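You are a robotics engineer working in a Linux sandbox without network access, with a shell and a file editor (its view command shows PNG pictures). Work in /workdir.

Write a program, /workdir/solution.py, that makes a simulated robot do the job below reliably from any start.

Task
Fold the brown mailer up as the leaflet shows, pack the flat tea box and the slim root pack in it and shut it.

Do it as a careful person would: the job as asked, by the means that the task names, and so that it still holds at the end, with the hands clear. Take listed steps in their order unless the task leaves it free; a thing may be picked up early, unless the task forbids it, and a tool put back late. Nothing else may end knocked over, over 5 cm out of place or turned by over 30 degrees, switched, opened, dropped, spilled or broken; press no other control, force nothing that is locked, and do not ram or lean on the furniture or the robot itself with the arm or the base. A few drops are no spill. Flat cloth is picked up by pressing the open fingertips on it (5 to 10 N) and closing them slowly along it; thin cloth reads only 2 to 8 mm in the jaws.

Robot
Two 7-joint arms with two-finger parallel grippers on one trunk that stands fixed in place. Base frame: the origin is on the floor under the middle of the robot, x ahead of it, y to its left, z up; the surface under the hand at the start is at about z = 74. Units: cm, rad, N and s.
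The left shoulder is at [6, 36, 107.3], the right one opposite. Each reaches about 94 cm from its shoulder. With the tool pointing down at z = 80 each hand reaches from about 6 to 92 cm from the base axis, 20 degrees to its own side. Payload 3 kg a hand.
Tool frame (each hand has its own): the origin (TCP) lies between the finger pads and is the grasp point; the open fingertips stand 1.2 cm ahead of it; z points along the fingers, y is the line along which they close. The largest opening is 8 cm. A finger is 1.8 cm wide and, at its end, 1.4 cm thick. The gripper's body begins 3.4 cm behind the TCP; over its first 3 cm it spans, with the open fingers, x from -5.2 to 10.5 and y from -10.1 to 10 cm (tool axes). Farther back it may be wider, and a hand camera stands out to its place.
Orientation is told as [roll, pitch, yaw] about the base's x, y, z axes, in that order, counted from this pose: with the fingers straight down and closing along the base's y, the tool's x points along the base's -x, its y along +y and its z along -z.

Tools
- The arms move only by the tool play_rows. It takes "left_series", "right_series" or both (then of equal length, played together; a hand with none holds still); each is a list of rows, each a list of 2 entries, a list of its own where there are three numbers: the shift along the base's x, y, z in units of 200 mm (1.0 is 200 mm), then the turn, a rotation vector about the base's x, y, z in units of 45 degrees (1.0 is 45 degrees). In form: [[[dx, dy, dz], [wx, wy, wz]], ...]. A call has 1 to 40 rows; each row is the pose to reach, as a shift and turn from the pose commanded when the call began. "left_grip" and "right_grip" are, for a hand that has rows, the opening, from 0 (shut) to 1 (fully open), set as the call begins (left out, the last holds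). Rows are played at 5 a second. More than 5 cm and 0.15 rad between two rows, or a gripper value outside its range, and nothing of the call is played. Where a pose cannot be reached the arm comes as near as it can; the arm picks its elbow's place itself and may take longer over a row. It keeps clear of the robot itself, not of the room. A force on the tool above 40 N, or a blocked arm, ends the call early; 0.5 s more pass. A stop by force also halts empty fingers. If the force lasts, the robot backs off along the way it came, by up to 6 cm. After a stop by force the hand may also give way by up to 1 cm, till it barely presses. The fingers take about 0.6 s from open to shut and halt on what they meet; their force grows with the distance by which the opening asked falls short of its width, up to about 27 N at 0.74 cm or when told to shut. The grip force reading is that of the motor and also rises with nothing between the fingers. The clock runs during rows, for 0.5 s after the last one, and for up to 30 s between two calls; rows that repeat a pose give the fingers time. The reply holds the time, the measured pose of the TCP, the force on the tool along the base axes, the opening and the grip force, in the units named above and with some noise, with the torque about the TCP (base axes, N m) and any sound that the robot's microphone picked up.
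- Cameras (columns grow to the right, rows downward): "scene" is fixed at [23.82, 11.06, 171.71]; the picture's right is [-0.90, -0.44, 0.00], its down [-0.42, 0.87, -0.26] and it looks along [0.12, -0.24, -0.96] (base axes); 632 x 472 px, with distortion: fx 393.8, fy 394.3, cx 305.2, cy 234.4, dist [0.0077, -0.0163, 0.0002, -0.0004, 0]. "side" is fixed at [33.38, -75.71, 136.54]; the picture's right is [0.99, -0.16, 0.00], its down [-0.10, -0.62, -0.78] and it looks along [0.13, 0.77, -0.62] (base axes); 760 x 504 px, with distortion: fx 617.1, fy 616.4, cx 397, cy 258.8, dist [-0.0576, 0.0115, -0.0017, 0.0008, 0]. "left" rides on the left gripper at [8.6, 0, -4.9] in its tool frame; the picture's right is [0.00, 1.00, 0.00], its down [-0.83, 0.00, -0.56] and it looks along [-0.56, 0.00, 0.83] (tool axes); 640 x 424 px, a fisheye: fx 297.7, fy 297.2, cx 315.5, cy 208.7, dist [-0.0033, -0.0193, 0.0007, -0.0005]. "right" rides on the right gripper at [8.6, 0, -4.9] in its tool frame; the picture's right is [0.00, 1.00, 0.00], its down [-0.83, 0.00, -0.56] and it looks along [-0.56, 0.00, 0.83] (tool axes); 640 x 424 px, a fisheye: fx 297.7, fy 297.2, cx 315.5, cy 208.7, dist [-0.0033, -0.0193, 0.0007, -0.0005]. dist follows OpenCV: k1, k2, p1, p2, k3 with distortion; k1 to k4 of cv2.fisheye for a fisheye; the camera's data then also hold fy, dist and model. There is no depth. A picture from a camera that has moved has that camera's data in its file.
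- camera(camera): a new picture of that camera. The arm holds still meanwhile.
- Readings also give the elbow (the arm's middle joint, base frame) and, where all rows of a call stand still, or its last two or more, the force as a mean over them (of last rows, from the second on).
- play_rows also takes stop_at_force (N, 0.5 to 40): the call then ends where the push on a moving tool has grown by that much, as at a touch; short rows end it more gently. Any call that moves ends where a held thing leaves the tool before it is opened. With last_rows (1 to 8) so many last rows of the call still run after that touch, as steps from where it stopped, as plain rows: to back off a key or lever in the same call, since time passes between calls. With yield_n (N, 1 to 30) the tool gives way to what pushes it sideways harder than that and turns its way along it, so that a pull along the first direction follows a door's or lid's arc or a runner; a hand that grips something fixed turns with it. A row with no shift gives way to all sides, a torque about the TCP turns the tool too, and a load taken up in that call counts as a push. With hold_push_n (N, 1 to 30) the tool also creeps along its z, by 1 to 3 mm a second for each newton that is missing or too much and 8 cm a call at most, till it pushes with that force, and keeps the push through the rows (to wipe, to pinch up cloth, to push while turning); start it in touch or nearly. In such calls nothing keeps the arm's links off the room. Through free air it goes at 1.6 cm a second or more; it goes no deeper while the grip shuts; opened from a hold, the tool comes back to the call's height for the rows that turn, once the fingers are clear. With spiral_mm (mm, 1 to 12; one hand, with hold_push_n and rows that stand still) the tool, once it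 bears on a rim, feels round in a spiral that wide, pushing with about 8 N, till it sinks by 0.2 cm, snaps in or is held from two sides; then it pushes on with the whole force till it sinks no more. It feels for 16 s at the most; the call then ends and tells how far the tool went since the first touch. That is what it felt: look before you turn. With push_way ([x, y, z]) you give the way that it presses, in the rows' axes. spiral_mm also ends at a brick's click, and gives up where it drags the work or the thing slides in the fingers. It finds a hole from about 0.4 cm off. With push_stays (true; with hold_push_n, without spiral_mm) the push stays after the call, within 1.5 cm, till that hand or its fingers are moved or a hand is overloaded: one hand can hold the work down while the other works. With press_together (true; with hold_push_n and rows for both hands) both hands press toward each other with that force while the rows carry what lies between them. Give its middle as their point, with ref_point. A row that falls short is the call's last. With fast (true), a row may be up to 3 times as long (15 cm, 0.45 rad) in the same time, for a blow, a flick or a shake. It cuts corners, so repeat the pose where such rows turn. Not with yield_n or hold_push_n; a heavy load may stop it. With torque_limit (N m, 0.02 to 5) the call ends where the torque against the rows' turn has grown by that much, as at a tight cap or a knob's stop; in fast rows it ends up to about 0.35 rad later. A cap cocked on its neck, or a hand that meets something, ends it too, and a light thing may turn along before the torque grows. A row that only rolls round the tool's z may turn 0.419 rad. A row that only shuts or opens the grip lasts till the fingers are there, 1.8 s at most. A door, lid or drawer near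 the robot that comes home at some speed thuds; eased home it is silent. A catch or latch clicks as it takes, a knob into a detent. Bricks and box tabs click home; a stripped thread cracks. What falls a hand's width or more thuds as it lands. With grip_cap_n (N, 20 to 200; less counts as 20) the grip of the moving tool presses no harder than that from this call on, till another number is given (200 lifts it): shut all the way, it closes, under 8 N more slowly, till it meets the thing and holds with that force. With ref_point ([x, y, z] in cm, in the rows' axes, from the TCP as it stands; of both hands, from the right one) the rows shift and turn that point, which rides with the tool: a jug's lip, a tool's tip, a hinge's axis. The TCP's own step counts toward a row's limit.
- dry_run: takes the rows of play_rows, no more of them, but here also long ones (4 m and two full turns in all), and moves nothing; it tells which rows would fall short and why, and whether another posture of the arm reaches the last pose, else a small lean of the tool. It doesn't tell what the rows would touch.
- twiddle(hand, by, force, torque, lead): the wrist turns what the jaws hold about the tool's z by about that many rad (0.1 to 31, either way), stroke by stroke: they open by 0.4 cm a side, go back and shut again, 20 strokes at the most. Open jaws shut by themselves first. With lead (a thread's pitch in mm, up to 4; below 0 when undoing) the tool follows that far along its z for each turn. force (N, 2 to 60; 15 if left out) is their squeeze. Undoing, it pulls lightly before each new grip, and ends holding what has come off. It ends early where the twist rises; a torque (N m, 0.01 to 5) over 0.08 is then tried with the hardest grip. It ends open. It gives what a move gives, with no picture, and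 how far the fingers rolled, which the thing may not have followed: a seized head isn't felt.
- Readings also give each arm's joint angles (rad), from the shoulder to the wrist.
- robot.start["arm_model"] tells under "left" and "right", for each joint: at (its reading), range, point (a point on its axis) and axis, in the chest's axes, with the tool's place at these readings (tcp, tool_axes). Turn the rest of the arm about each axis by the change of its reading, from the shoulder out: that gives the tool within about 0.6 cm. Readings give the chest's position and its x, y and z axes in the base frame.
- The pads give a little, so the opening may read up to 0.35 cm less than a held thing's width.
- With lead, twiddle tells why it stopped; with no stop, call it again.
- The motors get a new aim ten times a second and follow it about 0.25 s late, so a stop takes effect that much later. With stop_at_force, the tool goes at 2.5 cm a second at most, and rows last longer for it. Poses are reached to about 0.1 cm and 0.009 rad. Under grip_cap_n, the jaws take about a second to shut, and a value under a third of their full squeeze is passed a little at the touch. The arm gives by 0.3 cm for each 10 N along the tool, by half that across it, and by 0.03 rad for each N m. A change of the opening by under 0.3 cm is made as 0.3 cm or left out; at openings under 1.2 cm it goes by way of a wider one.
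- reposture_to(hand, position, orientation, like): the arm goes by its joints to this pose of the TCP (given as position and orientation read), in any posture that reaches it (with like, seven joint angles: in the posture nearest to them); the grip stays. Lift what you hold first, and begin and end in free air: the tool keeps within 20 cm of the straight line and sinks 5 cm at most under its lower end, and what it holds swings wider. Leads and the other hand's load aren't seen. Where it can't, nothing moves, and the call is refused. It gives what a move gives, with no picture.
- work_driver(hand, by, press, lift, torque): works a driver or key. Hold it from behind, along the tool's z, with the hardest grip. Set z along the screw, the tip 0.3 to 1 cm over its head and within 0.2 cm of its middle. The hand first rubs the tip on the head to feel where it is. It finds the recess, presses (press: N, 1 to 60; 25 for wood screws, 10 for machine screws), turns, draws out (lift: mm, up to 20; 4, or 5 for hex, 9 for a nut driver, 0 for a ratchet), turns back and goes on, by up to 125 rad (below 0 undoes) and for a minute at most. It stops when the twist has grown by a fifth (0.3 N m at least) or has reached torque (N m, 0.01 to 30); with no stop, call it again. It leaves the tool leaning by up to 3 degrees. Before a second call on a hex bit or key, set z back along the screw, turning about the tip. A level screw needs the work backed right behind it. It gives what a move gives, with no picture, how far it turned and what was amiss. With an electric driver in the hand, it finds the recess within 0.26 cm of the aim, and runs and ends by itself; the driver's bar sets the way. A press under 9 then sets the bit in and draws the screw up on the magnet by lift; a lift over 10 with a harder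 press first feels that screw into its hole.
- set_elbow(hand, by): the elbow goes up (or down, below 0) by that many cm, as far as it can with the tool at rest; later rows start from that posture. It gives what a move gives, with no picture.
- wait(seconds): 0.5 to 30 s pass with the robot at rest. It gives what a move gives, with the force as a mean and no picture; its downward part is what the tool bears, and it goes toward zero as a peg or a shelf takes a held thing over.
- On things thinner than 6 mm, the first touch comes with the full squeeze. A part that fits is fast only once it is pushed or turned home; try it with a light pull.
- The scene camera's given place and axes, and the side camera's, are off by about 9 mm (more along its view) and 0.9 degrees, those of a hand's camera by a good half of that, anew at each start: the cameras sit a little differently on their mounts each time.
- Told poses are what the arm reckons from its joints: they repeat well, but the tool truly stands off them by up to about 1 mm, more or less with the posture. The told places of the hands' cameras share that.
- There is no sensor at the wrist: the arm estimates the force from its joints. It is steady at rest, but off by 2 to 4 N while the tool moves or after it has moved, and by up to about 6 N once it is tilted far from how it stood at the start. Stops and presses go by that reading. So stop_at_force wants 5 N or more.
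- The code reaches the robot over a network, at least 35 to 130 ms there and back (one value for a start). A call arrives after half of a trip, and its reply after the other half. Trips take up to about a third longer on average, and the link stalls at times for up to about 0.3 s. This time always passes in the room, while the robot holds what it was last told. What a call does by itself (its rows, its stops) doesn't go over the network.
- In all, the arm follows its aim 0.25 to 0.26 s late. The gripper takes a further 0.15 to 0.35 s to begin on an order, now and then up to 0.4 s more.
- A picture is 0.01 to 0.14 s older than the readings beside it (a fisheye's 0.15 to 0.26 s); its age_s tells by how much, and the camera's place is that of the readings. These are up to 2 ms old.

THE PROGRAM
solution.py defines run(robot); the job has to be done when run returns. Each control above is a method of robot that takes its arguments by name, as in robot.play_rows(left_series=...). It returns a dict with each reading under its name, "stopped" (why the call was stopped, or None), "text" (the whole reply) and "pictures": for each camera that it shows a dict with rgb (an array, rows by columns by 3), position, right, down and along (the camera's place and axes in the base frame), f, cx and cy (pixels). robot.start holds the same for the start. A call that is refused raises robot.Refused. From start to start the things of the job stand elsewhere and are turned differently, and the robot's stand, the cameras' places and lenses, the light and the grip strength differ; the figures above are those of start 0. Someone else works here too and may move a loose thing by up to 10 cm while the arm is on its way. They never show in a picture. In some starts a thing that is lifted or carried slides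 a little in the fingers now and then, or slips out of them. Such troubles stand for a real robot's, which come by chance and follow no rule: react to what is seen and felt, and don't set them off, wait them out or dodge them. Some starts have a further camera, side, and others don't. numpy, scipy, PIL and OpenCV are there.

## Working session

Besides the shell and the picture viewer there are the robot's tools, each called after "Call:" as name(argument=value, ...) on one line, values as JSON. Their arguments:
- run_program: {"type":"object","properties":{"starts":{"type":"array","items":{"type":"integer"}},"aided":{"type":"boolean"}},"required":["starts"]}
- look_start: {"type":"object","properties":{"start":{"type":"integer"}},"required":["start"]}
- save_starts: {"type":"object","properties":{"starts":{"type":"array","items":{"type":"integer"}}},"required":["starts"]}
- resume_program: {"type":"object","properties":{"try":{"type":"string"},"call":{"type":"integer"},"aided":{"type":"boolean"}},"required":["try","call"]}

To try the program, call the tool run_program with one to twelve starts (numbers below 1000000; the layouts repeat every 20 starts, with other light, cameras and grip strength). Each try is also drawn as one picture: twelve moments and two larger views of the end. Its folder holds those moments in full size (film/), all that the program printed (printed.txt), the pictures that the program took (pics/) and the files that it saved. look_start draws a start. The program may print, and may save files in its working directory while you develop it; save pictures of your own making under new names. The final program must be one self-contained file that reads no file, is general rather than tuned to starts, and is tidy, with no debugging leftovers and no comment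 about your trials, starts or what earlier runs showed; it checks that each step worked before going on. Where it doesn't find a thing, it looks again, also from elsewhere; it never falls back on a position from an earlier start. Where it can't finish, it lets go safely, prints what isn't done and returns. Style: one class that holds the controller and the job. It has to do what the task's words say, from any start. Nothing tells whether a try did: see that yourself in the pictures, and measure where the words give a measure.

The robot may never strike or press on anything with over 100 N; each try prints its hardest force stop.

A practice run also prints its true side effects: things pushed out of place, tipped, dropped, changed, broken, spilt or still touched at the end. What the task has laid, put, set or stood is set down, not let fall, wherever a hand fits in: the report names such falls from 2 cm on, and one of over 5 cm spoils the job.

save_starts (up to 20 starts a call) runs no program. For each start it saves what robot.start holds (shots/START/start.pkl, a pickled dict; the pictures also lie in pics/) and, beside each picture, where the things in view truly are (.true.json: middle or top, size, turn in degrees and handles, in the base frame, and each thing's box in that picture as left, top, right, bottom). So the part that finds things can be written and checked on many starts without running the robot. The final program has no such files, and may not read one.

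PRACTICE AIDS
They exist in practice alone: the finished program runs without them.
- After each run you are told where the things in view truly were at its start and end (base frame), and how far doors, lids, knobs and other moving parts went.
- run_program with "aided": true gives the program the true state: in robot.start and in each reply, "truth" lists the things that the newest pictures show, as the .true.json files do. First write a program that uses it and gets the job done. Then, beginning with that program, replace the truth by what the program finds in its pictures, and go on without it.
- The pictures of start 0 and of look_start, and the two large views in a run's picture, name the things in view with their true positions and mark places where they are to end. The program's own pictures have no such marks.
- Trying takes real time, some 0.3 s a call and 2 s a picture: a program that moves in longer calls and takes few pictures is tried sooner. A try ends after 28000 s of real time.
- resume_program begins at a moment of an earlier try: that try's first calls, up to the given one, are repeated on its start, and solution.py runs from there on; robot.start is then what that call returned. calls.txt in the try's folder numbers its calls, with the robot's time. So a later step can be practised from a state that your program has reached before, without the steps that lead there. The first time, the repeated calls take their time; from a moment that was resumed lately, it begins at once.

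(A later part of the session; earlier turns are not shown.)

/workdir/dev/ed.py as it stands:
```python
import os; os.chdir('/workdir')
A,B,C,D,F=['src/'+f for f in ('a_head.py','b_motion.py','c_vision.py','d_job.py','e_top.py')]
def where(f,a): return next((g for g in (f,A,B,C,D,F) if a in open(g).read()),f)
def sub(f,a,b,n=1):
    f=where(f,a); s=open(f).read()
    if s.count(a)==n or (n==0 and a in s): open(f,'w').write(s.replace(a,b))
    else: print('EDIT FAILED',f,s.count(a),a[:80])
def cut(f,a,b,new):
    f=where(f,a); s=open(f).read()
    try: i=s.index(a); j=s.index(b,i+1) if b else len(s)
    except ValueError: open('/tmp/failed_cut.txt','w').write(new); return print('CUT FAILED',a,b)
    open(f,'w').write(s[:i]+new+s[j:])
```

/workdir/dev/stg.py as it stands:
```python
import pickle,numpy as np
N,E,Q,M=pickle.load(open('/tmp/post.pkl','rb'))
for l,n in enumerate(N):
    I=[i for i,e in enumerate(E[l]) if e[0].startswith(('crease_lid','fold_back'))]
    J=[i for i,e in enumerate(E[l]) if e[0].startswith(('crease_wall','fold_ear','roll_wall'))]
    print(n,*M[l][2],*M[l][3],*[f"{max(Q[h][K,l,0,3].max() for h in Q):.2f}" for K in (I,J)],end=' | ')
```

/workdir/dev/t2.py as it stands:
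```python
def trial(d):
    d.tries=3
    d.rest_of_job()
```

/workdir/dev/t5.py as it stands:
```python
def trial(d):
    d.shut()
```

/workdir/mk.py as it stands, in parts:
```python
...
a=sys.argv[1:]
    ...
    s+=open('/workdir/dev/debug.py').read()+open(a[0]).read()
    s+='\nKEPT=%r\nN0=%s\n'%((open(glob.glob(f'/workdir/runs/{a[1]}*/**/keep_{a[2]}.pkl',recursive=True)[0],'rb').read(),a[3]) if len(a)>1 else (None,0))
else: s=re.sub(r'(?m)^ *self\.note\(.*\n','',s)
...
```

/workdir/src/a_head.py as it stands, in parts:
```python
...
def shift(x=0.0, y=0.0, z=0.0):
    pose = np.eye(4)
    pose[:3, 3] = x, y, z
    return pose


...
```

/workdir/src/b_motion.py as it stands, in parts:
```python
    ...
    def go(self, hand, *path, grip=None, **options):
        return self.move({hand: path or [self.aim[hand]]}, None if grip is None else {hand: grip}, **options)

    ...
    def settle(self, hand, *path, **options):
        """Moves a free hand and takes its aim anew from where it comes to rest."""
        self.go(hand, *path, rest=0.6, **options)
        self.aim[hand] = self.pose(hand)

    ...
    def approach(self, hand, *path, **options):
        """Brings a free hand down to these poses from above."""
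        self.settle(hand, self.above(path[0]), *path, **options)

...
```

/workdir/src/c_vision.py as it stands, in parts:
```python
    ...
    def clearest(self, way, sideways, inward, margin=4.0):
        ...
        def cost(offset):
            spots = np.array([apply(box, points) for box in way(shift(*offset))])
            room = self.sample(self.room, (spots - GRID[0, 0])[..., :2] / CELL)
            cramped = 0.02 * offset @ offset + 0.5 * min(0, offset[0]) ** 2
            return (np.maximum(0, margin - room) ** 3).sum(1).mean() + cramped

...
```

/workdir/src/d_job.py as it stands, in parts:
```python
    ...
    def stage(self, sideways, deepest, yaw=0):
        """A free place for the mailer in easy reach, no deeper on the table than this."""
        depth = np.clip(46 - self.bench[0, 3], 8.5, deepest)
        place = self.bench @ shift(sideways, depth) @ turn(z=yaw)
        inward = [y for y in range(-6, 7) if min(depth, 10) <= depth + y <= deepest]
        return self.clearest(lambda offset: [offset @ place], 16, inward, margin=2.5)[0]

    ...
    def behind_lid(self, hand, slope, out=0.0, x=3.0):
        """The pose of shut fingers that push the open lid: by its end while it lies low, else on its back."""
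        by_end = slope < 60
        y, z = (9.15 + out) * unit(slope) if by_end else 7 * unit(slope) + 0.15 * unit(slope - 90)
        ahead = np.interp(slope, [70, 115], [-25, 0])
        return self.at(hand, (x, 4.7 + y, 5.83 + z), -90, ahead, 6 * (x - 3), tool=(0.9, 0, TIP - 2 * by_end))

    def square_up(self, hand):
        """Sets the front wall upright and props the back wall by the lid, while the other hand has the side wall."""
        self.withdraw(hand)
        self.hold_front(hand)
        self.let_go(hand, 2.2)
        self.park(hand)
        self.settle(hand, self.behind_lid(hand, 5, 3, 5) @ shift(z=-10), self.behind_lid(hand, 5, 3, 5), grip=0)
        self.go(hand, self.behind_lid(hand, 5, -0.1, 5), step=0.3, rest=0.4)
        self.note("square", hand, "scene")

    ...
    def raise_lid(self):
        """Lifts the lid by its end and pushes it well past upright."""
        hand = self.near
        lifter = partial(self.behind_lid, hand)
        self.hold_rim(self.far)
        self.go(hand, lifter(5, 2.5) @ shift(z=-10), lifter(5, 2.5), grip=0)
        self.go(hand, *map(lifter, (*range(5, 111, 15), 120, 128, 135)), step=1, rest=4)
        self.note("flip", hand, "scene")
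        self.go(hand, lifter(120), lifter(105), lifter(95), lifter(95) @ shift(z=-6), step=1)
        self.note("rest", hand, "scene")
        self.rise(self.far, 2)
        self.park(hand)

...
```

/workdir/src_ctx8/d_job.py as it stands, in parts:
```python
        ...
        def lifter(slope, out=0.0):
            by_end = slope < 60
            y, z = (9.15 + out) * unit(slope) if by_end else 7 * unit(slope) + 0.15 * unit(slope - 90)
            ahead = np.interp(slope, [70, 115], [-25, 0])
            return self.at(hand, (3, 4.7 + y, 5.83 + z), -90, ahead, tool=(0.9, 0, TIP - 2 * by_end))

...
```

```bash
cd /workdir && python3 - <<'E'
exec(open('/workdir/dev/ed.py').read())
sub(D,'range(-6, 7)','range(-6, 3)')
sub(D,'inward, margin=2.5)','inward, margin=2)')
sub(C,'0.5 * min(0, offset[0]) ** 2','2 * min(0, offset[0]) ** 2')
sub(D,'self.settle(hand, self.behind_lid(hand, 5, 3, 5) @ shift(z=-10), self.behind_lid(hand, 5, 3, 5), grip=0)','self.approach(hand, self.behind_lid(hand, 5, 3.3, 5), grip=0)')
sub(D,'self.go(hand, lifter(5, 2.5) @ shift(z=-10), lifter(5, 2.5), grip=0)','self.approach(hand, lifter(5, 3.3), grip=0)')
sub('mk.py',"glob.glob(f'/workdir/runs/{a[1]}*/**/keep_{a[2]}.pkl',recursive=True)[0]","min(glob.glob(f'/workdir/runs/{a[1]}*/**/keep_{a[2]}.pkl',recursive=True),key=len)")
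E
./mk.py dev/t2.py; python3 dev/post2.py 1 3 7 10 2>&1 | grep -v hull | grep -E 'square|latch|withdraw'; python3 dev/post.py | grep -v hull| grep -v '/2'; python3 dev/stg.py; ./mk.py dev/t5.py 079_start1 9 349
```

```text
square_up:810 l leaf x1 7:1.76/46
square_up:810 r leaf x1 7:0.46/46
square_up:811 l leaf x1 7:2.00/46
square_up:811 r leaf x1 7:0.69/46
time 829.1 calls 302
pick_up:930 l lim x1 6:0.08/4
pick_up:937 l lim x1 6:0.08/4
carry_in:954 l lim x1 6:0.08/4
raise_lid:1038 r leaf x3 14:2.08/48 4:2.55/46 18:2.57/46
raise_lid:1039 r leaf x1 14:2.75/48
raise_lid:1038 l leaf x3 7:1.44/46 15:1.79/46 6:2.76/48
raise_lid:1039 l leaf x2 7:2.12/46 15:2.48/46
0 45 7 46 -2 2.77 2.69 | 1 45 9 46 0 2.65 2.70 | 2 47 3 46 -10 2.63 2.73 | 3 47 0 43 11 2.66 2.85 | 4 47 5 46 -8 2.75 2.75 | 5 47 4 46 -2 2.61 2.68 | 6 43 -7 44 2 2.82 2.70 | 7 43 -8 45 0 2.81 2.68 | 8 46 7 46 1 2.76 2.65 | 9 42 -10 45 -2 2.81 2.74 | 10 46 -6 47 7 2.65 2.66 | 11 46 4 46 -9 2.65 2.71 | 12 48 -3 46 2 2.62 2.66 | 13 47 -2 48 1 2.69 2.63 | 14 43 6 45 0 2.80 2.68 | 15 45 -8 46 0 2.75 2.65 | 16 47 6 46 -2 2.76 2.71 | 17 46 -7 46 1 2.80 2.67 | 18 43 8 44 1 2.85 2.68 | 19 47 7 47 -4 2.60 2.67 | 
```

Call:
resume_program(try="079_start1", call=349, aided=true)

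```text
start 1: the program ran to its end; ended at 742 s after 46 calls; force stops 0; side effects: none; picture: runs/080_start1/film.png
truly, at the start (base frame, cm): brown mailer middle [54.1, -4.2, 74.1], turned -86.0 degrees; flat tea box middle [42.6, -28.9, 74.8], turned 18.0 degrees; brown mailer inside top [54.5, -4.2, 74.3], turned -86.0 degrees; slim root pack middle [42.1, 28.0, 74.8], turned 52.0 degrees; brown mailer left inner wall middle [52.9, 12.7, 74.1], turned to -0.0 degrees (shut 90.0, open 0.0); brown mailer right inner wall middle [55.3, -21.2, 74.1], turned to -0.0 degrees (shut 90.0, open 0.0); brown mailer right wall top middle [55.1, -18.1, 74.1], turned to -0.0 degrees (shut 90.0, open 0.0); brown mailer left wall top middle [53.1, 9.6, 74.1], turned to -0.0 degrees (shut 90.0, open 0.0); muslin middle [64.6, -37.4, 75.8], its own corners [[73.9, -37.7, 74.5], [69.1, -31.5, 74.1], [55.9, -31.9, 74.1], [62.6, -47.5, 74.1]], 23% lying open; brown mailer right outer wall middle [54.8, -14.9, 74.1], turned to -0.0 degrees (shut 90.0, open 0.0); brown mailer right back ear middle [62.1, -13.2, 74.1], turned to 0.0 degrees (shut 90.0, open 0.0); brown mailer left outer wall middle [53.3, 6.4, 74.1], turned to -0.0 degrees (shut 90.0, open 0.0); brown mailer left front ear middle [46.1, 4.7, 74.1], turned to -0.0 degrees (shut 90.0, open 0.0); brown mailer right front ear middle [47.4, -14.2, 74.1], turned to -0.0 degrees (shut 90.0, open 0.0); brown mailer left back ear middle [60.7, 5.7, 74.1], turned to 0.0 degrees (shut 90.0, open 0.0); brown mailer right lid wing middle [69.5, -11.9, 74.1], turned to 0.0 degrees (shut 90.0, open 0.0)
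truly, at the end (base frame, cm): brown mailer middle [43.0, -44.8, 74.1], turned -109.0 degrees; flat tea box middle [41.5, -43.1, 75.1], turned 71.0 degrees; brown mailer inside top [43.4, -44.9, 74.3], turned -109.0 degrees; slim root pack middle [42.0, -43.6, 76.8], turned 69.0 degrees; brown mailer left lid wing middle [53.6, -40.1, 82.7], turned to 54.3 degrees (shut 90.0, open 0.0); brown mailer tuck flap middle [56.4, -49.4, 84.6], turned to 51.3 degrees (shut 90.0, open 0.0); brown mailer left wall top middle [45.4, -37.7, 79.9], turned to 89.4 degrees (shut 90.0, open 0.0); brown mailer lid middle [51.5, -47.7, 81.1], turned to -74.0 degrees (shut 90.0, open 0.0); brown mailer right lid wing middle [48.8, -53.7, 83.0], turned to 93.8 degrees (shut 90.0, open 0.0); brown mailer left inner wall middle [45.3, -38.0, 77.1], turned to 89.9 degrees (shut 90.0, open 0.0); brown mailer left outer wall middle [45.6, -37.3, 77.0], turned to 89.5 degrees (shut 90.0, open 0.0); brown mailer left back ear middle [47.9, -38.5, 76.8], turned to 89.4 degrees (shut 90.0, open 0.0); brown mailer left front ear middle [42.9, -36.8, 76.9], turned to 89.4 degrees (shut 90.0, open 0.0); brown mailer back wall middle [47.4, -46.3, 77.0], turned to 89.9 degrees (shut 90.0, open 0.0); brown mailer right wall top middle [40.5, -51.9, 79.9], turned to 90.2 degrees (shut 90.0, open 0.0); brown mailer front wall middle [38.6, -43.2, 77.0], turned to 89.4 degrees (shut 90.0, open 0.0)
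truly, parts that move: brown mailer left inner wall turns from 90 (shut) to 0 (open) degrees: -0 at the start, -0 to 106 on the way, 89.9 at the end; brown mailer right inner wall turns from 90 (shut) to 0 (open) degrees: -0 at the start, -0 to 111.1 on the way, 89 at the end; brown mailer right wall top turns from 90 (shut) to 0 (open) degrees: -0 at the start, -2.5 to 98.5 on the way, 90.2 at the end; brown mailer left wall top turns from 90 (shut) to 0 (open) degrees: -0 at the start, -1.3 to 98.5 on the way, 89.4 at the end; brown mailer right outer wall turns from 90 (shut) to 0 (open) degrees: -0 at the start, -0 to 90.4 on the way, 89.5 at the end; brown mailer right back ear turns from 90 (shut) to 0 (open) degrees: 0 at the start, -9.6 to 136.5 on the way, 89.4 at the end; brown mailer left outer wall turns from 90 (shut) to 0 (open) degrees: -0 at the start, -0 to 90.4 on the way, 89.5 at the end; brown mailer left front ear turns from 90 (shut) to 0 (open) degrees: -0 at the start, -5.5 to 151.1 on the way, 89.4 at the end
```

```bash
cd /workdir; cut -c1-140 runs/080*/notes.txt
```

```text
352 overrim e(1.28,-9.32,-9.1) l-63 t72 Lw55 tea(0.8,-9.2,1.1,-9,t0) roo(1.4,-10.6,2.8,-7,t0)
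354 rim e(1.28,-9.32,-9.1)
357 above e(1.28,-9.32,-9.1)
360 66 e(1.25,-9.82,-8.1) t74 Rp90 tea(0.8,-9.7,1.2,-7,t0) roo(1.4,-11.0,2.9,-6,t0)
363 56 e(1.23,-11.42,-6.1) t73 tea(0.6,-11.3,1.1,-6,t0) roo(1.3,-12.6,2.8,-4,t0)
366 50 e(1.20,-11.92,-6.1) l-65 tea(0.6,-11.7,1.2,-5,t0) roo(1.3,-13.1,2.8,-4,t0)
369 46 e(1.18,-12.22,-5.1) tilt1 l-67 tea(0.7,-12.1,1.1,-5,t1) roo(1.4,-13.4,2.8,-3,t1)
372 42 e(1.24,-12.73,-5.1) tilt1 l-70 tea(0.7,-12.5,1.1,-4,t1) roo(1.4,-13.8,2.8,-3,t1)
375 33 e(1.28,-13.53,-4.1) tilt1 f92 l-77 t75 tea(0.8,-13.3,1.1,-4,t1) roo(1.5,-14.6,2.8,-3,t1)
378 24 e(1.35,-14.04,-4.1) tilt1 l-82 Ri89 tea(0.9,-13.8,1.1,-4,t1) roo(1.6,-15.2,2.8,-3,t1)
381 15 e(1.52,-14.45,-4.1) tilt2 l-87 tea(0.9,-14.2,1.1,-3,t2) roo(1.7,-15.7,2.7,-2,t2)
384 7 e(1.51,-14.55,-3.1) t71
387 -1.5 e(1.60,-14.66,-3.1) l-93
391 pressed e(1.55,-15.35,-0.1) tilt7 l-104 t97 tea(1.1,-15.2,0.8,1,t7) roo(2.0,-17.9,2.2,-0,t9)
```

```bash
cd /workdir && wc -l src/* && cat src/a_head.py src/b_motion.py
```

```text
   84 src/a_head.py
  166 src/b_motion.py
  267 src/c_vision.py
  566 src/d_job.py
   59 src/e_top.py
 1142 total
"""Folds a die-cut mailer with two arms, packs two flat things in it and shuts it.

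Lengths are in cm and angles in degrees; poses are 4x4 matrices. The mailer's own frame lies on
the table under the middle of its floor: x to the right wall, y to the lid, z up.
"""
import re
from contextlib import suppress
from functools import partial

import cv2
import numpy as np
from scipy.spatial.transform import Rotation

SIDES = {"left": -1, "right": 1}
OTHER = {"left": "right", "right": "left"}
HEIGHT = 74.0
TIP = 1.22
AJAR = 0.15
CELL = 0.25
GRID = np.dstack(np.meshgrid(np.arange(10, 90, CELL), np.arange(-60, 60, CELL), HEIGHT))
GOODS = {"tea box": (10.0, 5.0), "root pack": (12.0, 4.6)}
THICK = 1.7
PLACE = {"x": 3, "y": 3, "yaw": 8}
DOWN = np.diag([-1.0, 1, -1, 1])
ELBOW_OUT = [-1.84, 1.16, 1.92, 2.5, -1.05, 1.44, -0.7]
CARD_TINT = np.array([0.35, -0.15], np.float32)  # log(R/G), log(B/G) of the card against the table


def shift(x=0.0, y=0.0, z=0.0):
    pose = np.eye(4)
    pose[:3, 3] = x, y, z
    return pose


def turn(x=0.0, y=0.0, z=0.0):
    """The turn by this rotation vector."""
    pose = np.eye(4)
    pose[:3, :3] = cv2.Rodrigues(np.radians([x, y, z]))[0]
    return pose


def apply(pose, points):
    return np.asarray(points) @ pose[:3, :3].T + pose[:3, 3]


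def unit(angle):
    return np.array([np.cos(np.radians(angle)), np.sin(np.radians(angle))])


def wrap(angle, period=360):
    return (angle + period / 2) % period - period / 2


def mirrored(*half):
    return list(half) + [(-x, y) for x, y in half[::-1]]


def die_cut():
    """Each panel's parent, its crease on the parent and its outline (along, away from the crease)."""
    ear = [(-0.3, 0), (-0.3, 4.0), (-0.7, 4.3), (-4.0, 4.3), (-5.45, 1.9), (-5.45, 0)]
    wing = [(-0.1, 0), (-0.5, 1.3), (-1.8, 3.0), (-4.0, 4.8), (-6.5, 4.8), (-8.35, 0)]
    panels = {
        "floor": (None, shift(0, -4.66, 0.15), mirrored((7.84, 0), (7.84, 9.32))),
        "front": ("floor", np.diag([1.0, -1, 1, 1]), mirrored((7.48, 0), (7.48, 5.68), (1.05, 5.68), (0.55, 4.8))),
        "back": ("floor", shift(y=9.32), mirrored((7.48, 0), (7.48, 5.68))),
        "lid": ("back", shift(y=5.68), mirrored((6.7, 0), (6.7, 8.97))),
        "tuck": ("lid", shift(y=8.97), mirrored((6.3, 0), (6.3, 3.0), (5.7, 4.3), (4.4, 5.0))),
    }
    for side, sign in SIDES.items():
        for name, parent, root, outline in (
                ("front ear", "front", shift(7.48), ear),
                ("back ear", "back", shift(7.48), ear),
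                ("wing", "lid", shift(6.7), wing),
                ("outer", "floor", shift(7.84, 4.66), mirrored((4.8, 0), (4.8, 5.69)))):
            panels[f"{side} {name}"] = parent, np.diag([sign, 1.0, 1, 1]) @ root @ turn(z=-90), outline
        panels[f"{side} top"] = f"{side} outer", shift(y=5.69), mirrored((4.4, 0), (4.4, 0.69))
        panels[f"{side} inner"] = f"{side} top", shift(y=0.69), mirrored((4.4, 0), (4.1, 5.58))
    return panels


PANELS = die_cut()


class MailerPacker:
    def __init__(self, robot):
        self.robot = robot
        self.reading = robot.start
        self.aim = {hand: self.pose(hand) for hand in SIDES}
        self.clicked = False
        self.table_tint = {}
        self.faces = {}
        self.rim = {name: self.cut_up(outline) for name, (_, _, outline) in PANELS.items()}
        mounts = [(camera, i) for camera in ("scene", *SIDES) for i in range(6)]
        self.state = dict.fromkeys([*PANELS, *mounts], 0.0) | {"x": 45.0, "y": 0.0, "yaw": -90.0}
        self.near, self.far = "right", "left"
        self.bench = None
        self.room = None

    # ---------------------------------------------------------------- moving

    def pose(self, hand):
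        vector = Rotation.from_euler("xyz", self.reading[f"{hand}_orientation"]).as_rotvec(degrees=True)
        return shift(*self.reading[f"{hand}_position"]) @ turn(*vector) @ DOWN

    def width(self, hand):
        return self.reading[f"{hand}_width"]

    def force(self, hand):
        return np.linalg.norm(self.reading[f"{hand}_contact_force"])

    @property
    def box(self):
        return self.frames()[None]

    @box.setter
    def box(self, pose):
        self.state.update(x=pose[0, 3], y=pose[1, 3], yaw=np.degrees(np.arctan2(pose[1, 0], pose[0, 0])))

    def at(self, hand, point, camera, ahead=0.0, lean=0.0, nod=0.0, tool=(0, 0, 0), frame=None):
        """The pose that puts a point of the tool on a point of the mailer, mirrored for the left hand.

        The hand's camera stands out toward the bearing `camera` (0 is outward, 90 toward the lid);
        the hand then leans toward its camera by `nod`, outward by `lean` and to the front by `ahead`.
        """
        sign = SIDES[hand]
        local = shift(*point) @ turn(x=ahead) @ turn(y=lean) @ turn(z=camera + 180) @ DOWN
        local = local @ turn(y=-nod) @ shift(*-np.array(tool))
        return (self.box if frame is None else frame) @ np.diag([sign, 1, 1, 1]) @ local @ np.diag([1, sign, 1, 1])

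    @staticmethod
    def split(hand, pose):
        """A pose as place, lean and yaw, the yaw within the one turn that the wrist has."""
        axis = np.cross([0, 0, -1], pose[:3, 2])
        size = np.linalg.norm(axis)
        lean = axis / max(size, 1e-9) * np.degrees(np.arctan2(size, -pose[2, 2]))
        upright = turn(*-lean) @ pose @ DOWN
        middle = np.degrees(np.arctan2(pose[1, 3] + 36 * SIDES[hand], pose[0, 3] - 6)) + 45 * SIDES[hand]
        yaw = middle + wrap(np.degrees(np.arctan2(upright[1, 0], upright[0, 0])) - middle)
        return np.array([*pose[:3, 3], *lean[:2], yaw])

    def rows(self, paths, step):
        """Cuts the hands' paths into rows of equal count, none longer than a step."""
        rows = {hand: [self.aim[hand]] for hand in paths}
        for index in range(max(map(len, paths.values()))):
            legs, count = {}, 1
            for hand, path in paths.items():
                start = self.split(hand, rows[hand][-1])
                change = self.split(hand, path[min(index, len(path) - 1)]) - start
                legs[hand] = start, change
                count = max(count, np.linalg.norm(change[:3]) / step, (np.hypot(*change[3:5]) + abs(change[5])) / 8.3)
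            for hand, (start, change) in legs.items():
                for row in np.linspace(start, start + change, int(np.ceil(count - 1e-6)) + 1)[1:]:
                    rows[hand].append(shift(*row[:3]) @ turn(*row[3:5]) @ turn(z=row[5]) @ DOWN)
        return {hand: path[1:] for hand, path in rows.items()}

    def series(self, hand, rows):
        start = self.aim[hand]
        return [[((row[:3, 3] - start[:3, 3]) / 20).tolist(),
                 (Rotation.from_matrix(row[:3, :3] @ start[:3, :3].T).as_rotvec(degrees=True) / 45).tolist()]
                for row in rows]

    def move(self, paths, grips=None, step=3.0, rest=0.0, laden=False, **options):
        """Moves the hands through their poses and rests there; False if a touch that was asked for ended it.

        A slow move goes on after a jolt that has passed, and so does any move that fell a little short.
        """
        paths = {hand: path + path[-1:] * round(5 * rest) for hand, path in self.rows(paths, step).items()}
        options.update({f"{hand}_grip": min(opening, 8) / 8 for hand, opening in (grips or {}).items()})
        upsets = 0
        while any(paths.values()):
            rows = self.rows(paths, max(step, 1))
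            self.reading = self.robot.play_rows(
                **{f"{hand}_series": self.series(hand, path[:40]) for hand, path in rows.items()}, **options)
            text, stopped = self.reading["text"], self.reading["stopped"]
            self.clicked |= "click" in text
            upset = bool(stopped) or "out of reach" in text
            played = max(int(last[1]), 1) if upset and (last := re.search(r"row (\d+)", text)) else 40
            self.aim.update({hand: path[:played][-1] for hand, path in rows.items()})
            short = any(np.abs(self.pose(hand) - self.aim[hand]).max() > 1.5 for hand in rows)
            if upset or short:
                self.aim.update({hand: self.pose(hand) for hand in rows})
                upsets += 1
            if stopped and "stop_at_force" in options:
                return False
            slipped = "left the tool" in text
            if slipped and laden:
                raise RuntimeError("it has slipped out of the fingers")
            if upsets > 2 or not slipped and (short or stopped and (step > 0.3 or laden)):
                raise RuntimeError("an arm was held up")
            paths = {hand: path[played:] or path[-1:] * bool(stopped) for hand, path in rows.items()}
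        return True

    def go(self, hand, *path, grip=None, **options):
        return self.move({hand: path or [self.aim[hand]]}, None if grip is None else {hand: grip}, **options)

    def rise(self, hand, by, **options):
        return self.go(hand, shift(z=by) @ self.aim[hand], **options)

    def back_off(self, hand, by, **options):
        return self.go(hand, self.aim[hand] @ shift(z=-by), **options)

    def settle(self, hand, *path, **options):
        """Moves a free hand and takes its aim anew from where it comes to rest."""
        self.go(hand, *path, rest=0.6, **options)
        self.aim[hand] = self.pose(hand)

    @staticmethod
    def above(pose):
        return shift(z=max(2, HEIGHT + 17 - pose[2, 3])) @ pose

    def approach(self, hand, *path, **options):
        """Brings a free hand down to these poses from above."""
        self.settle(hand, self.above(path[0]), *path, **options)

    def park(self, *hands):
        """Takes free hands to their own sides, open, the cameras looking in."""
        homes = {hand: shift(47, -40 * SIDES[hand], HEIGHT + 27) @ turn(z=80 * SIDES[hand]) @ DOWN for hand in hands}
        away = [hand for hand in hands if np.abs(self.aim[hand] - homes[hand]).max() > 0.5]
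        if away:
            with suppress(RuntimeError):
                self.move({hand: [self.above(self.aim[hand]), homes[hand]] for hand in away}, step=4)
        for hand in hands:
            if np.abs(np.subtract(self.reading[f"{hand}_joint angles"], ELBOW_OUT)).max() > 0.15:
                self.reading = self.robot.reposture_to(hand=hand, position=homes[hand][:3, 3].tolist(),
                                                       orientation=[0, 0, 1.4 * SIDES[hand]], like=ELBOW_OUT)
                self.aim[hand] = self.pose(hand)
        self.move({hand: [homes[hand]] for hand in hands}, dict.fromkeys(hands, 8), rest=0.6)
        self.aim.update({hand: self.pose(hand) for hand in hands})

    def pinch(self, hand):
        """Shuts the fingers and checks that they hold one layer of card."""
        self.go(hand, grip=0, rest=1.0, grip_cap_n=200)
        self.check_pinch(hand)

    def check_pinch(self, *hands):
        if not all(0.12 < self.width(hand) < 0.75 for hand in hands):
            raise RuntimeError("the card is not between the fingers")

    def let_go(self, hand, opening=2.4, by=7):
        self.go(hand, grip=opening, rest=0.8)
        self.back_off(hand, by)

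    def press_down(self, hand, pose):
        """Sets the shut fingers on the card from just above and leaves them pressing on it."""
        self.settle(hand, shift(z=11) @ pose, shift(z=3) @ pose, grip=AJAR)
        self.go(hand, shift(z=0.6) @ pose)
        if self.rise(hand, -2.4, step=0.2, stop_at_force=10):
            raise RuntimeError("there is nothing to hold down")
        self.rise(hand, -0.65, step=0.15)
        self.note(f"press {self.aim[hand][2, 3] - pose[2, 3]:.2f}")
```

```bash
cd /workdir && cat src/c_vision.py
```

```text
    # ---------------------------------------------------------------- seeing

    def look(self, camera):
        return self.digest(camera, self.robot.camera(camera=camera)["pictures"][camera])

    def digest(self, camera, picture):
        """Adds to a picture its camera's pose and maps of where it shows card and bare table."""
        pose = shift(*picture["position"])
        pose[:3, :3] = np.array([picture["right"], picture["down"], picture["along"]]).T
        log = np.log(cv2.GaussianBlur(np.asarray(picture["rgb"], np.float32), (0, 0), 0.9) + 8)
        tint = log[..., ::2] - log[..., 1:2]
        if camera not in self.table_tint:
            counts = np.histogram2d(*tint.reshape(-1, 2).T, bins=200, range=[(-1, 1)] * 2)[0]
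            counts = cv2.GaussianBlur(counts, (0, 0), 2)
            pairs = counts * np.roll(counts, np.rint(-100 * CARD_TINT).astype(int), (0, 1))
            self.table_tint[camera] = np.float32(np.unravel_index(pairs.argmax(), pairs.shape)) / 100 - 0.995
        tint -= self.table_tint[camera]
        tone = tint @ CARD_TINT / (CARD_TINT @ CARD_TINT)
        foreign = (np.linalg.norm(tint - tone[..., None] * CARD_TINT, axis=2) > 0.11) | (tone > 1.6)
        return {**picture, "camera": camera, "pose": pose, "tint": tint,
                "card": np.where(foreign, 0, np.clip(tone, 0, 1)).astype(np.float32),
                "table": (np.linalg.norm(tint, axis=2) < 0.1).astype(np.float32)}

    def eye(self, view, state=None):
        """The true pose of a picture's camera: the told one, corrected for how it sits on its mount."""
        mount = [(state or self.state)[view["camera"], i] for i in range(6)]
        return view["pose"] @ shift(*mount[:3]) @ turn(*mount[3:])

    def project(self, view, points, state=None):
        x, y, z = np.moveaxis(apply(np.linalg.inv(self.eye(view, state)), points), -1, 0)
        k = view.get("dist", [0] * 5)
        if view.get("model") == "fisheye":
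            radius = np.hypot(x, y) + 1e-9
            angle = np.minimum(np.arctan2(radius, z), 1.5)
            gain = angle * np.polyval([*k[3::-1], 1], angle ** 2) / radius
            u, v = x * gain, y * gain
        else:
            x, y = x / z, y / z
            r2 = x * x + y * y
            gain = np.polyval([k[4], k[1], k[0], 1], r2)
            u = x * gain + 2 * k[2] * x * y + k[3] * (r2 + 2 * x * x)
            v = y * gain + 2 * k[3] * x * y + k[2] * (r2 + 2 * y * y)
        return np.stack([view["f"] * u + view["cx"], view.get("fy", view["f"]) * v + view["cy"]], -1)

    @staticmethod
    def sample(image, pixels):
        return cv2.remap(image, np.float32(pixels), None, cv2.INTER_LINEAR)

    def frames(self, state=None):
        """The pose of each panel; a lid that is bent down props the floor up."""
        state = state or self.state
        y, z = unit(np.cumsum([0, state["back"], state["lid"]])) @ [9.32, 5.68, 8.97]
        state = state | {"floor": np.degrees(np.arctan2(-z, y)) if z < 0 else 0.0}
        frames = {None: shift(state["x"], state["y"], HEIGHT) @ turn(z=state["yaw"])}
        for name, (parent, crease, _) in PANELS.items():
            frames[name] = frames[parent] @ crease @ turn(x=state[name])
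        return frames

    def rims(self, state=None):
        """For each panel, short pieces of its outline: [piece, face, end, xyz]."""
        frames = self.frames(state)
        return [apply(frames[name], rim) for name, rim in self.rim.items()]

    @staticmethod
    def cut_up(outline):
        corners = np.array(outline, float)
        points = np.concatenate([np.linspace(a, b, int(np.linalg.norm(b - a) / 0.6) + 1, endpoint=False)
                                 for a, b in zip(corners, np.roll(corners, -1, 0))])
        pieces = np.zeros((len(points), 2, 2, 3))
        pieces[..., :2] = np.stack([points, np.roll(points, -1, 0)], 1)[:, None]
        pieces[..., 2] = [[-0.15], [0.15]]
        return pieces

    def silhouette(self, view, state=None):
        mask = np.zeros(view["card"].shape, np.float32)
        for rim in self.rims(state):
            for face in self.project(view, rim[:, :, 0], state).swapaxes(0, 1):
                cv2.fillPoly(mask, [np.rint(face * 8).astype(np.int32, order="C")], 1, shift=3)
        return mask

    def match(self, view, reach):
        """Pairs the model's outline with the nearest borders between card and table in a picture."""
        pixels = self.project(view, np.concatenate(self.rims()))
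        along = pixels[:, 0, 1] - pixels[:, 0, 0]
        normal = along[:, ::-1] * [1, -1] / (np.linalg.norm(along, axis=1, keepdims=True) + 1e-9)
        piece, normal = np.tile(np.arange(len(normal)), 2), np.concatenate([normal, -normal])
        face = np.einsum("pfc,pc->pf", pixels.mean(2)[piece], normal).argmax(1)
        middle = pixels.mean(2)[piece, face]
        free = self.sample(self.silhouette(view), middle[:, None] + normal[:, None] * [[2], [4], [6]]).max(1) < 0.3
        piece, face, middle, normal = piece[free], face[free], middle[free], normal[free]
        steps = np.arange(-reach - 3, reach + 5)
        lines = middle[:, None] + normal[:, None] * steps[:, None]
        card, table = self.sample(view["card"], lines), self.sample(view["table"], lines)
        here, after = card[:, 3:-4], card[:, 4:-3]
        border = (here >= 0.5) & (after < 0.5) & (card[:, 1:-6] > 0.6) & (table[:, 7:] > 0.5)
        offsets = np.where(border, steps[3:-4] + (here - 0.5) / np.maximum(here - after, 1e-6), np.inf)
        offset = offsets[np.arange(len(offsets)), np.abs(offsets).argmin(1)]
        found = np.isfinite(offset)
        return piece[found], face[found], normal[found], ((middle * normal).sum(1) + offset)[found]

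    def fit(self, views, doubts, reaches=(14, 9, 5, 3, 3)):
        """Fits the doubted entries of the state to the pictures."""
        names, spread = list(doubts), np.array(list(doubts.values()), float)
        prior = np.array([self.state[name] for name in names])

        def errors(state):
            points = np.concatenate(self.rims(state)).mean(2)
            return np.concatenate([(self.project(view, points[piece, face], state) * normal).sum(1) - target
                                   for view, (piece, face, normal, target) in zip(views, matches)])

        for reach in reaches:
            matches = [self.match(view, reach) for view in views]
            values, error = np.array([self.state[name] for name in names]), errors(self.state)
            slope = np.stack([errors({**self.state, name: value + 0.01}) - error
                              for name, value in zip(names, values)], 1) / 0.01
            step = np.zeros(len(names))
            for _ in range(5):
                weighted = slope.T / (1 + ((error + slope @ step) / (reach / 3)) ** 2) ** 2 / 4
                step = -np.linalg.solve(weighted @ slope + np.diag(spread ** -2),
                                        weighted @ error + (values - prior) / spread ** 2)
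            self.state.update(zip(names, values + step))

    def ground(self, view, layer, height=0.0):
        """A layer of a picture as a map of the table."""
        return self.sample(view[layer], self.project(view, GRID + [0, 0, height]))

    def search(self, view):
        """Puts the mailer's model where it covers the most card and the least table."""
        evidence = np.float32(self.ground(view, "card") > 0.6) - self.ground(view, "table")
        evidence = cv2.resize(evidence, None, fx=0.5, fy=0.5, interpolation=cv2.INTER_AREA)
        evidence = cv2.copyMakeBorder(evidence, 70, 70, 70, 70, cv2.BORDER_CONSTANT)
        eye, best = self.eye(view)[:3, 3], []
        for yaw in self.state["yaw"] + np.arange(-180, 180, 4):
            shadow = np.zeros((141, 141), np.float32)
            for rim in self.rims({**self.state, "yaw": yaw}):
                rays = rim[:, 0, 0] - eye
                spots = (eye + rays * (HEIGHT - eye[2]) / rays[:, 2:])[:, :2] - [self.state["x"], self.state["y"]]
                cv2.fillPoly(shadow, [np.rint(spots / (2 * CELL) + 70).astype(np.int32, order="C")], 1)
            _, score, _, (column, row) = cv2.minMaxLoc(cv2.matchTemplate(evidence, shadow, cv2.TM_CCORR))
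            best.append((score - shadow.sum() / 4, *GRID[2 * row, 2 * column, :2], yaw))
        self.state.update(zip(("x", "y", "yaw"), max(best)[1:]))

    def find_edge(self, bare):
        """The frame of the table's near edge on a map of bare table: x along it, y onto the table."""
        bare = cv2.morphologyEx(np.uint8(bare), cv2.MORPH_OPEN, np.ones((5, 5), np.uint8))
        rows = np.flatnonzero(bare.any(1))
        points = GRID[rows, bare[rows].argmax(1), :2] - [CELL / 2, 0]
        lines = [np.polyfit(points[[a, b], 1], points[[a, b], 0], 1)
                 for a in range(0, len(points), 12) for b in range(a + 60, len(points), 12)]
        near = max((np.abs(np.polyval(line, points[:, 1]) - points[:, 0]) < 0.4 for line in lines), key=np.sum)
        slope, x = np.polyfit(points[near, 1], points[near, 0], 1)
        return shift(x, 0, HEIGHT) @ turn(z=-90 - np.degrees(np.arctan(slope)))

    def cover(self, views):
        """How much card and how much bare table the pictures show under the mailer's model."""
        return np.sum([[(self.silhouette(view) * (view[layer] > 0.6)).sum() for layer in ("card", "table")]
                       for view in views], 0)

    def in_sight(self, views):
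        card, table = self.cover(views)
        return card > 500 + 12 * table

    def measure(self, views, folds):
        """Measures the mailer's place and shape, whether or not it has been moved or has got these folds."""
        doubts = PLACE | dict.fromkeys(["front", "back", "lid", "tuck", *folds], 10)
        before, fits = self.state, []
        for lost_in in (None, *views):
            for guess in (before | folds, before.copy()):
                self.state = guess
                if lost_in:
                    self.search(lost_in)
                self.fit(views, doubts)
                fits.append((self.cover(views) @ [1, -1], self.state))
            self.state = max(fits, key=lambda fit: fit[0])[1]
            if self.in_sight(views):
                self.note(f"measured {len(fits)} {np.divide(*self.cover(views)[::-1]):.3f} " + " ".join(f"{self.state[fold]:.0f}" for fold in list(doubts)[3:]))
                return
        self.state = before
        raise RuntimeError("the mailer is not to be seen")

    def look_around(self):
        """Pictures of the table, each from somewhere else."""
        self.park(*SIDES)
        yield from map(self.look, ("scene", *SIDES))
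        for hand, sign in SIDES.items():
            for y, yaw in ((56, 80), (24, 80), (30, -30)):
                self.settle(hand, shift(50, -y * sign, HEIGHT + 30) @ turn(z=yaw * sign) @ DOWN, step=4)
                view = self.look(hand)
                self.park(hand)
                yield view

    def overview(self, folds=None):
        """With both hands out of the way, measures the mailer and the room round it."""
        self.park(*SIDES)
        views = [self.look(camera) for camera in ("scene", *SIDES)]
        self.measure(views, folds or {})
        self.map_room(views)

    def map_room(self, views):
        """Maps how far each spot on the table is from anything other than the mailer."""
        overhead = {**views[0], "table": cv2.dilate(self.silhouette(views[0]), np.ones((9, 9)))}
        clear = np.max([self.ground(view, "table") for view in (overhead, *views)], 0) > 0.5
        clear |= apply(np.linalg.inv(self.bench), GRID)[..., 1] < 1
        clear = cv2.morphologyEx(np.uint8(clear), cv2.MORPH_CLOSE, np.ones((5, 5)))
        self.room = CELL * (cv2.distanceTransform(clear, cv2.DIST_L2, 3) - cv2.distanceTransform(1 - clear, cv2.DIST_L2, 3))

    def clearest(self, way, sideways, inward, margin=4.0):
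        """Shifts a way of the mailer along and onto the table, within these bounds, to keep clear of things."""
        points = np.concatenate(self.rims())[::2, 0, 0]
        points = apply(np.linalg.inv(self.box), points[points[:, 2] < HEIGHT + 2.5])

        def cost(offset):
            spots = np.array([apply(box, points) for box in way(shift(*offset))])
            room = self.sample(self.room, (spots - GRID[0, 0])[..., :2] / CELL)
            cramped = 0.02 * offset @ offset + 2 * min(0, offset[0]) ** 2
            return (np.maximum(0, margin - room) ** 3).sum(1).mean() + cramped

        return way(shift(*min((self.bench[:3, :2] @ [x, y] for x in range(-sideways, sideways + 1) for y in inward), key=cost)))

    def best_spot(self, view, name):
        """Score, place and yaw of the free-lying patch in a picture that is most like a thing in size and colour.

        Both things are orange; the root pack is told by the white label across its middle.
        """
        view["clear"] = np.maximum(view["table"], cv2.dilate(self.silhouette(view), np.ones((5, 5))))
        covered = 1 - np.maximum(*(self.ground(view, "clear", height) for height in (0, THICK)))
        covered[apply(np.linalg.inv(self.bench), GRID)[..., 1] < 0.5] = 0.25
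        orange = self.ground(view, "tint", THICK) @ [1, -1]
        cells = np.dstack(np.meshgrid(*[np.arange(-32, 33) * CELL] * 2))
        found = []
        for yaw in range(0, 180, 3):
            offsets = np.abs(cells @ turn(z=yaw)[:2, :2])
            outside = (offsets - np.array(GOODS[name]) / 2).max(2)
            body, ring = np.clip(0.8 - outside / CELL, 0, 1), np.clip(2 - np.abs(outside - 0.7) / CELL, 0, 1)
            middle, flanks = (cv2.filter2D(orange, -1, part / part.sum())
                              for part in (body * (np.abs(offsets[..., 0] - x) < 1) for x in (0, 3)))
            scores = cv2.filter2D(covered, -1, body / body.sum() - ring / ring.sum())
            scores *= (flanks > 0.25) & ((middle < 0.56 * flanks) == (name == "root pack"))
            found.append((scores.max(), *GRID.reshape(-1, 3)[scores.argmax(), :2], yaw))
        return max(found)

    def find_good(self, view, name):
        """The pose of a thing's top, if a picture shows it lying free."""
        spots = {kind: self.best_spot(view, kind) for kind in GOODS}
        score, x, y, yaw = spots[name]
        self.note(f"{name} {score:.2f} {x} {y} {yaw}")
        mistaken = any(other[0] > score and np.hypot(other[1] - x, other[2] - y) < 3 for other in spots.values())
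        return shift(x, y, HEIGHT + THICK) @ turn(z=yaw) if score > 0.74 and not mistaken else None

    def patch(self, view, name, pose, margin=0.0):
        """The colours that a picture shows on a thing's top in this pose, at five pixels to the cm."""
        half = np.rint(5 * (np.array(GOODS[name]) / 2 - [0.6, 0.3] + margin))
        cells = np.dstack(np.meshgrid(*[np.arange(-side, side + 1) / 5 for side in half], 0))
        return cv2.GaussianBlur(self.sample(view["tint"], self.project(view, apply(pose, cells))), (0, 0), 1)

    def track(self, views, name, poses, reach=2):
        """The pose within reach of one of these in which the pictures show a thing's known top, if any."""
        found = []
        for pose in poses:
            scores = [cv2.matchTemplate(self.patch(view, name, pose, reach), self.faces[name], cv2.TM_CCOEFF_NORMED)
                      for view in views]
            _, score, _, spot = cv2.minMaxLoc(np.mean(scores, 0))
            found.append((score, pose @ shift(*np.array(spot) / 5 - reach)))
        score, pose = max(found, key=lambda match: match[0])
        self.note(f"track {score:.2f} {(np.linalg.inv(poses[0] if len(poses) < 2 else self.box) @ pose)[:3, 3]}")
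        return pose if score > 0.45 else None
```

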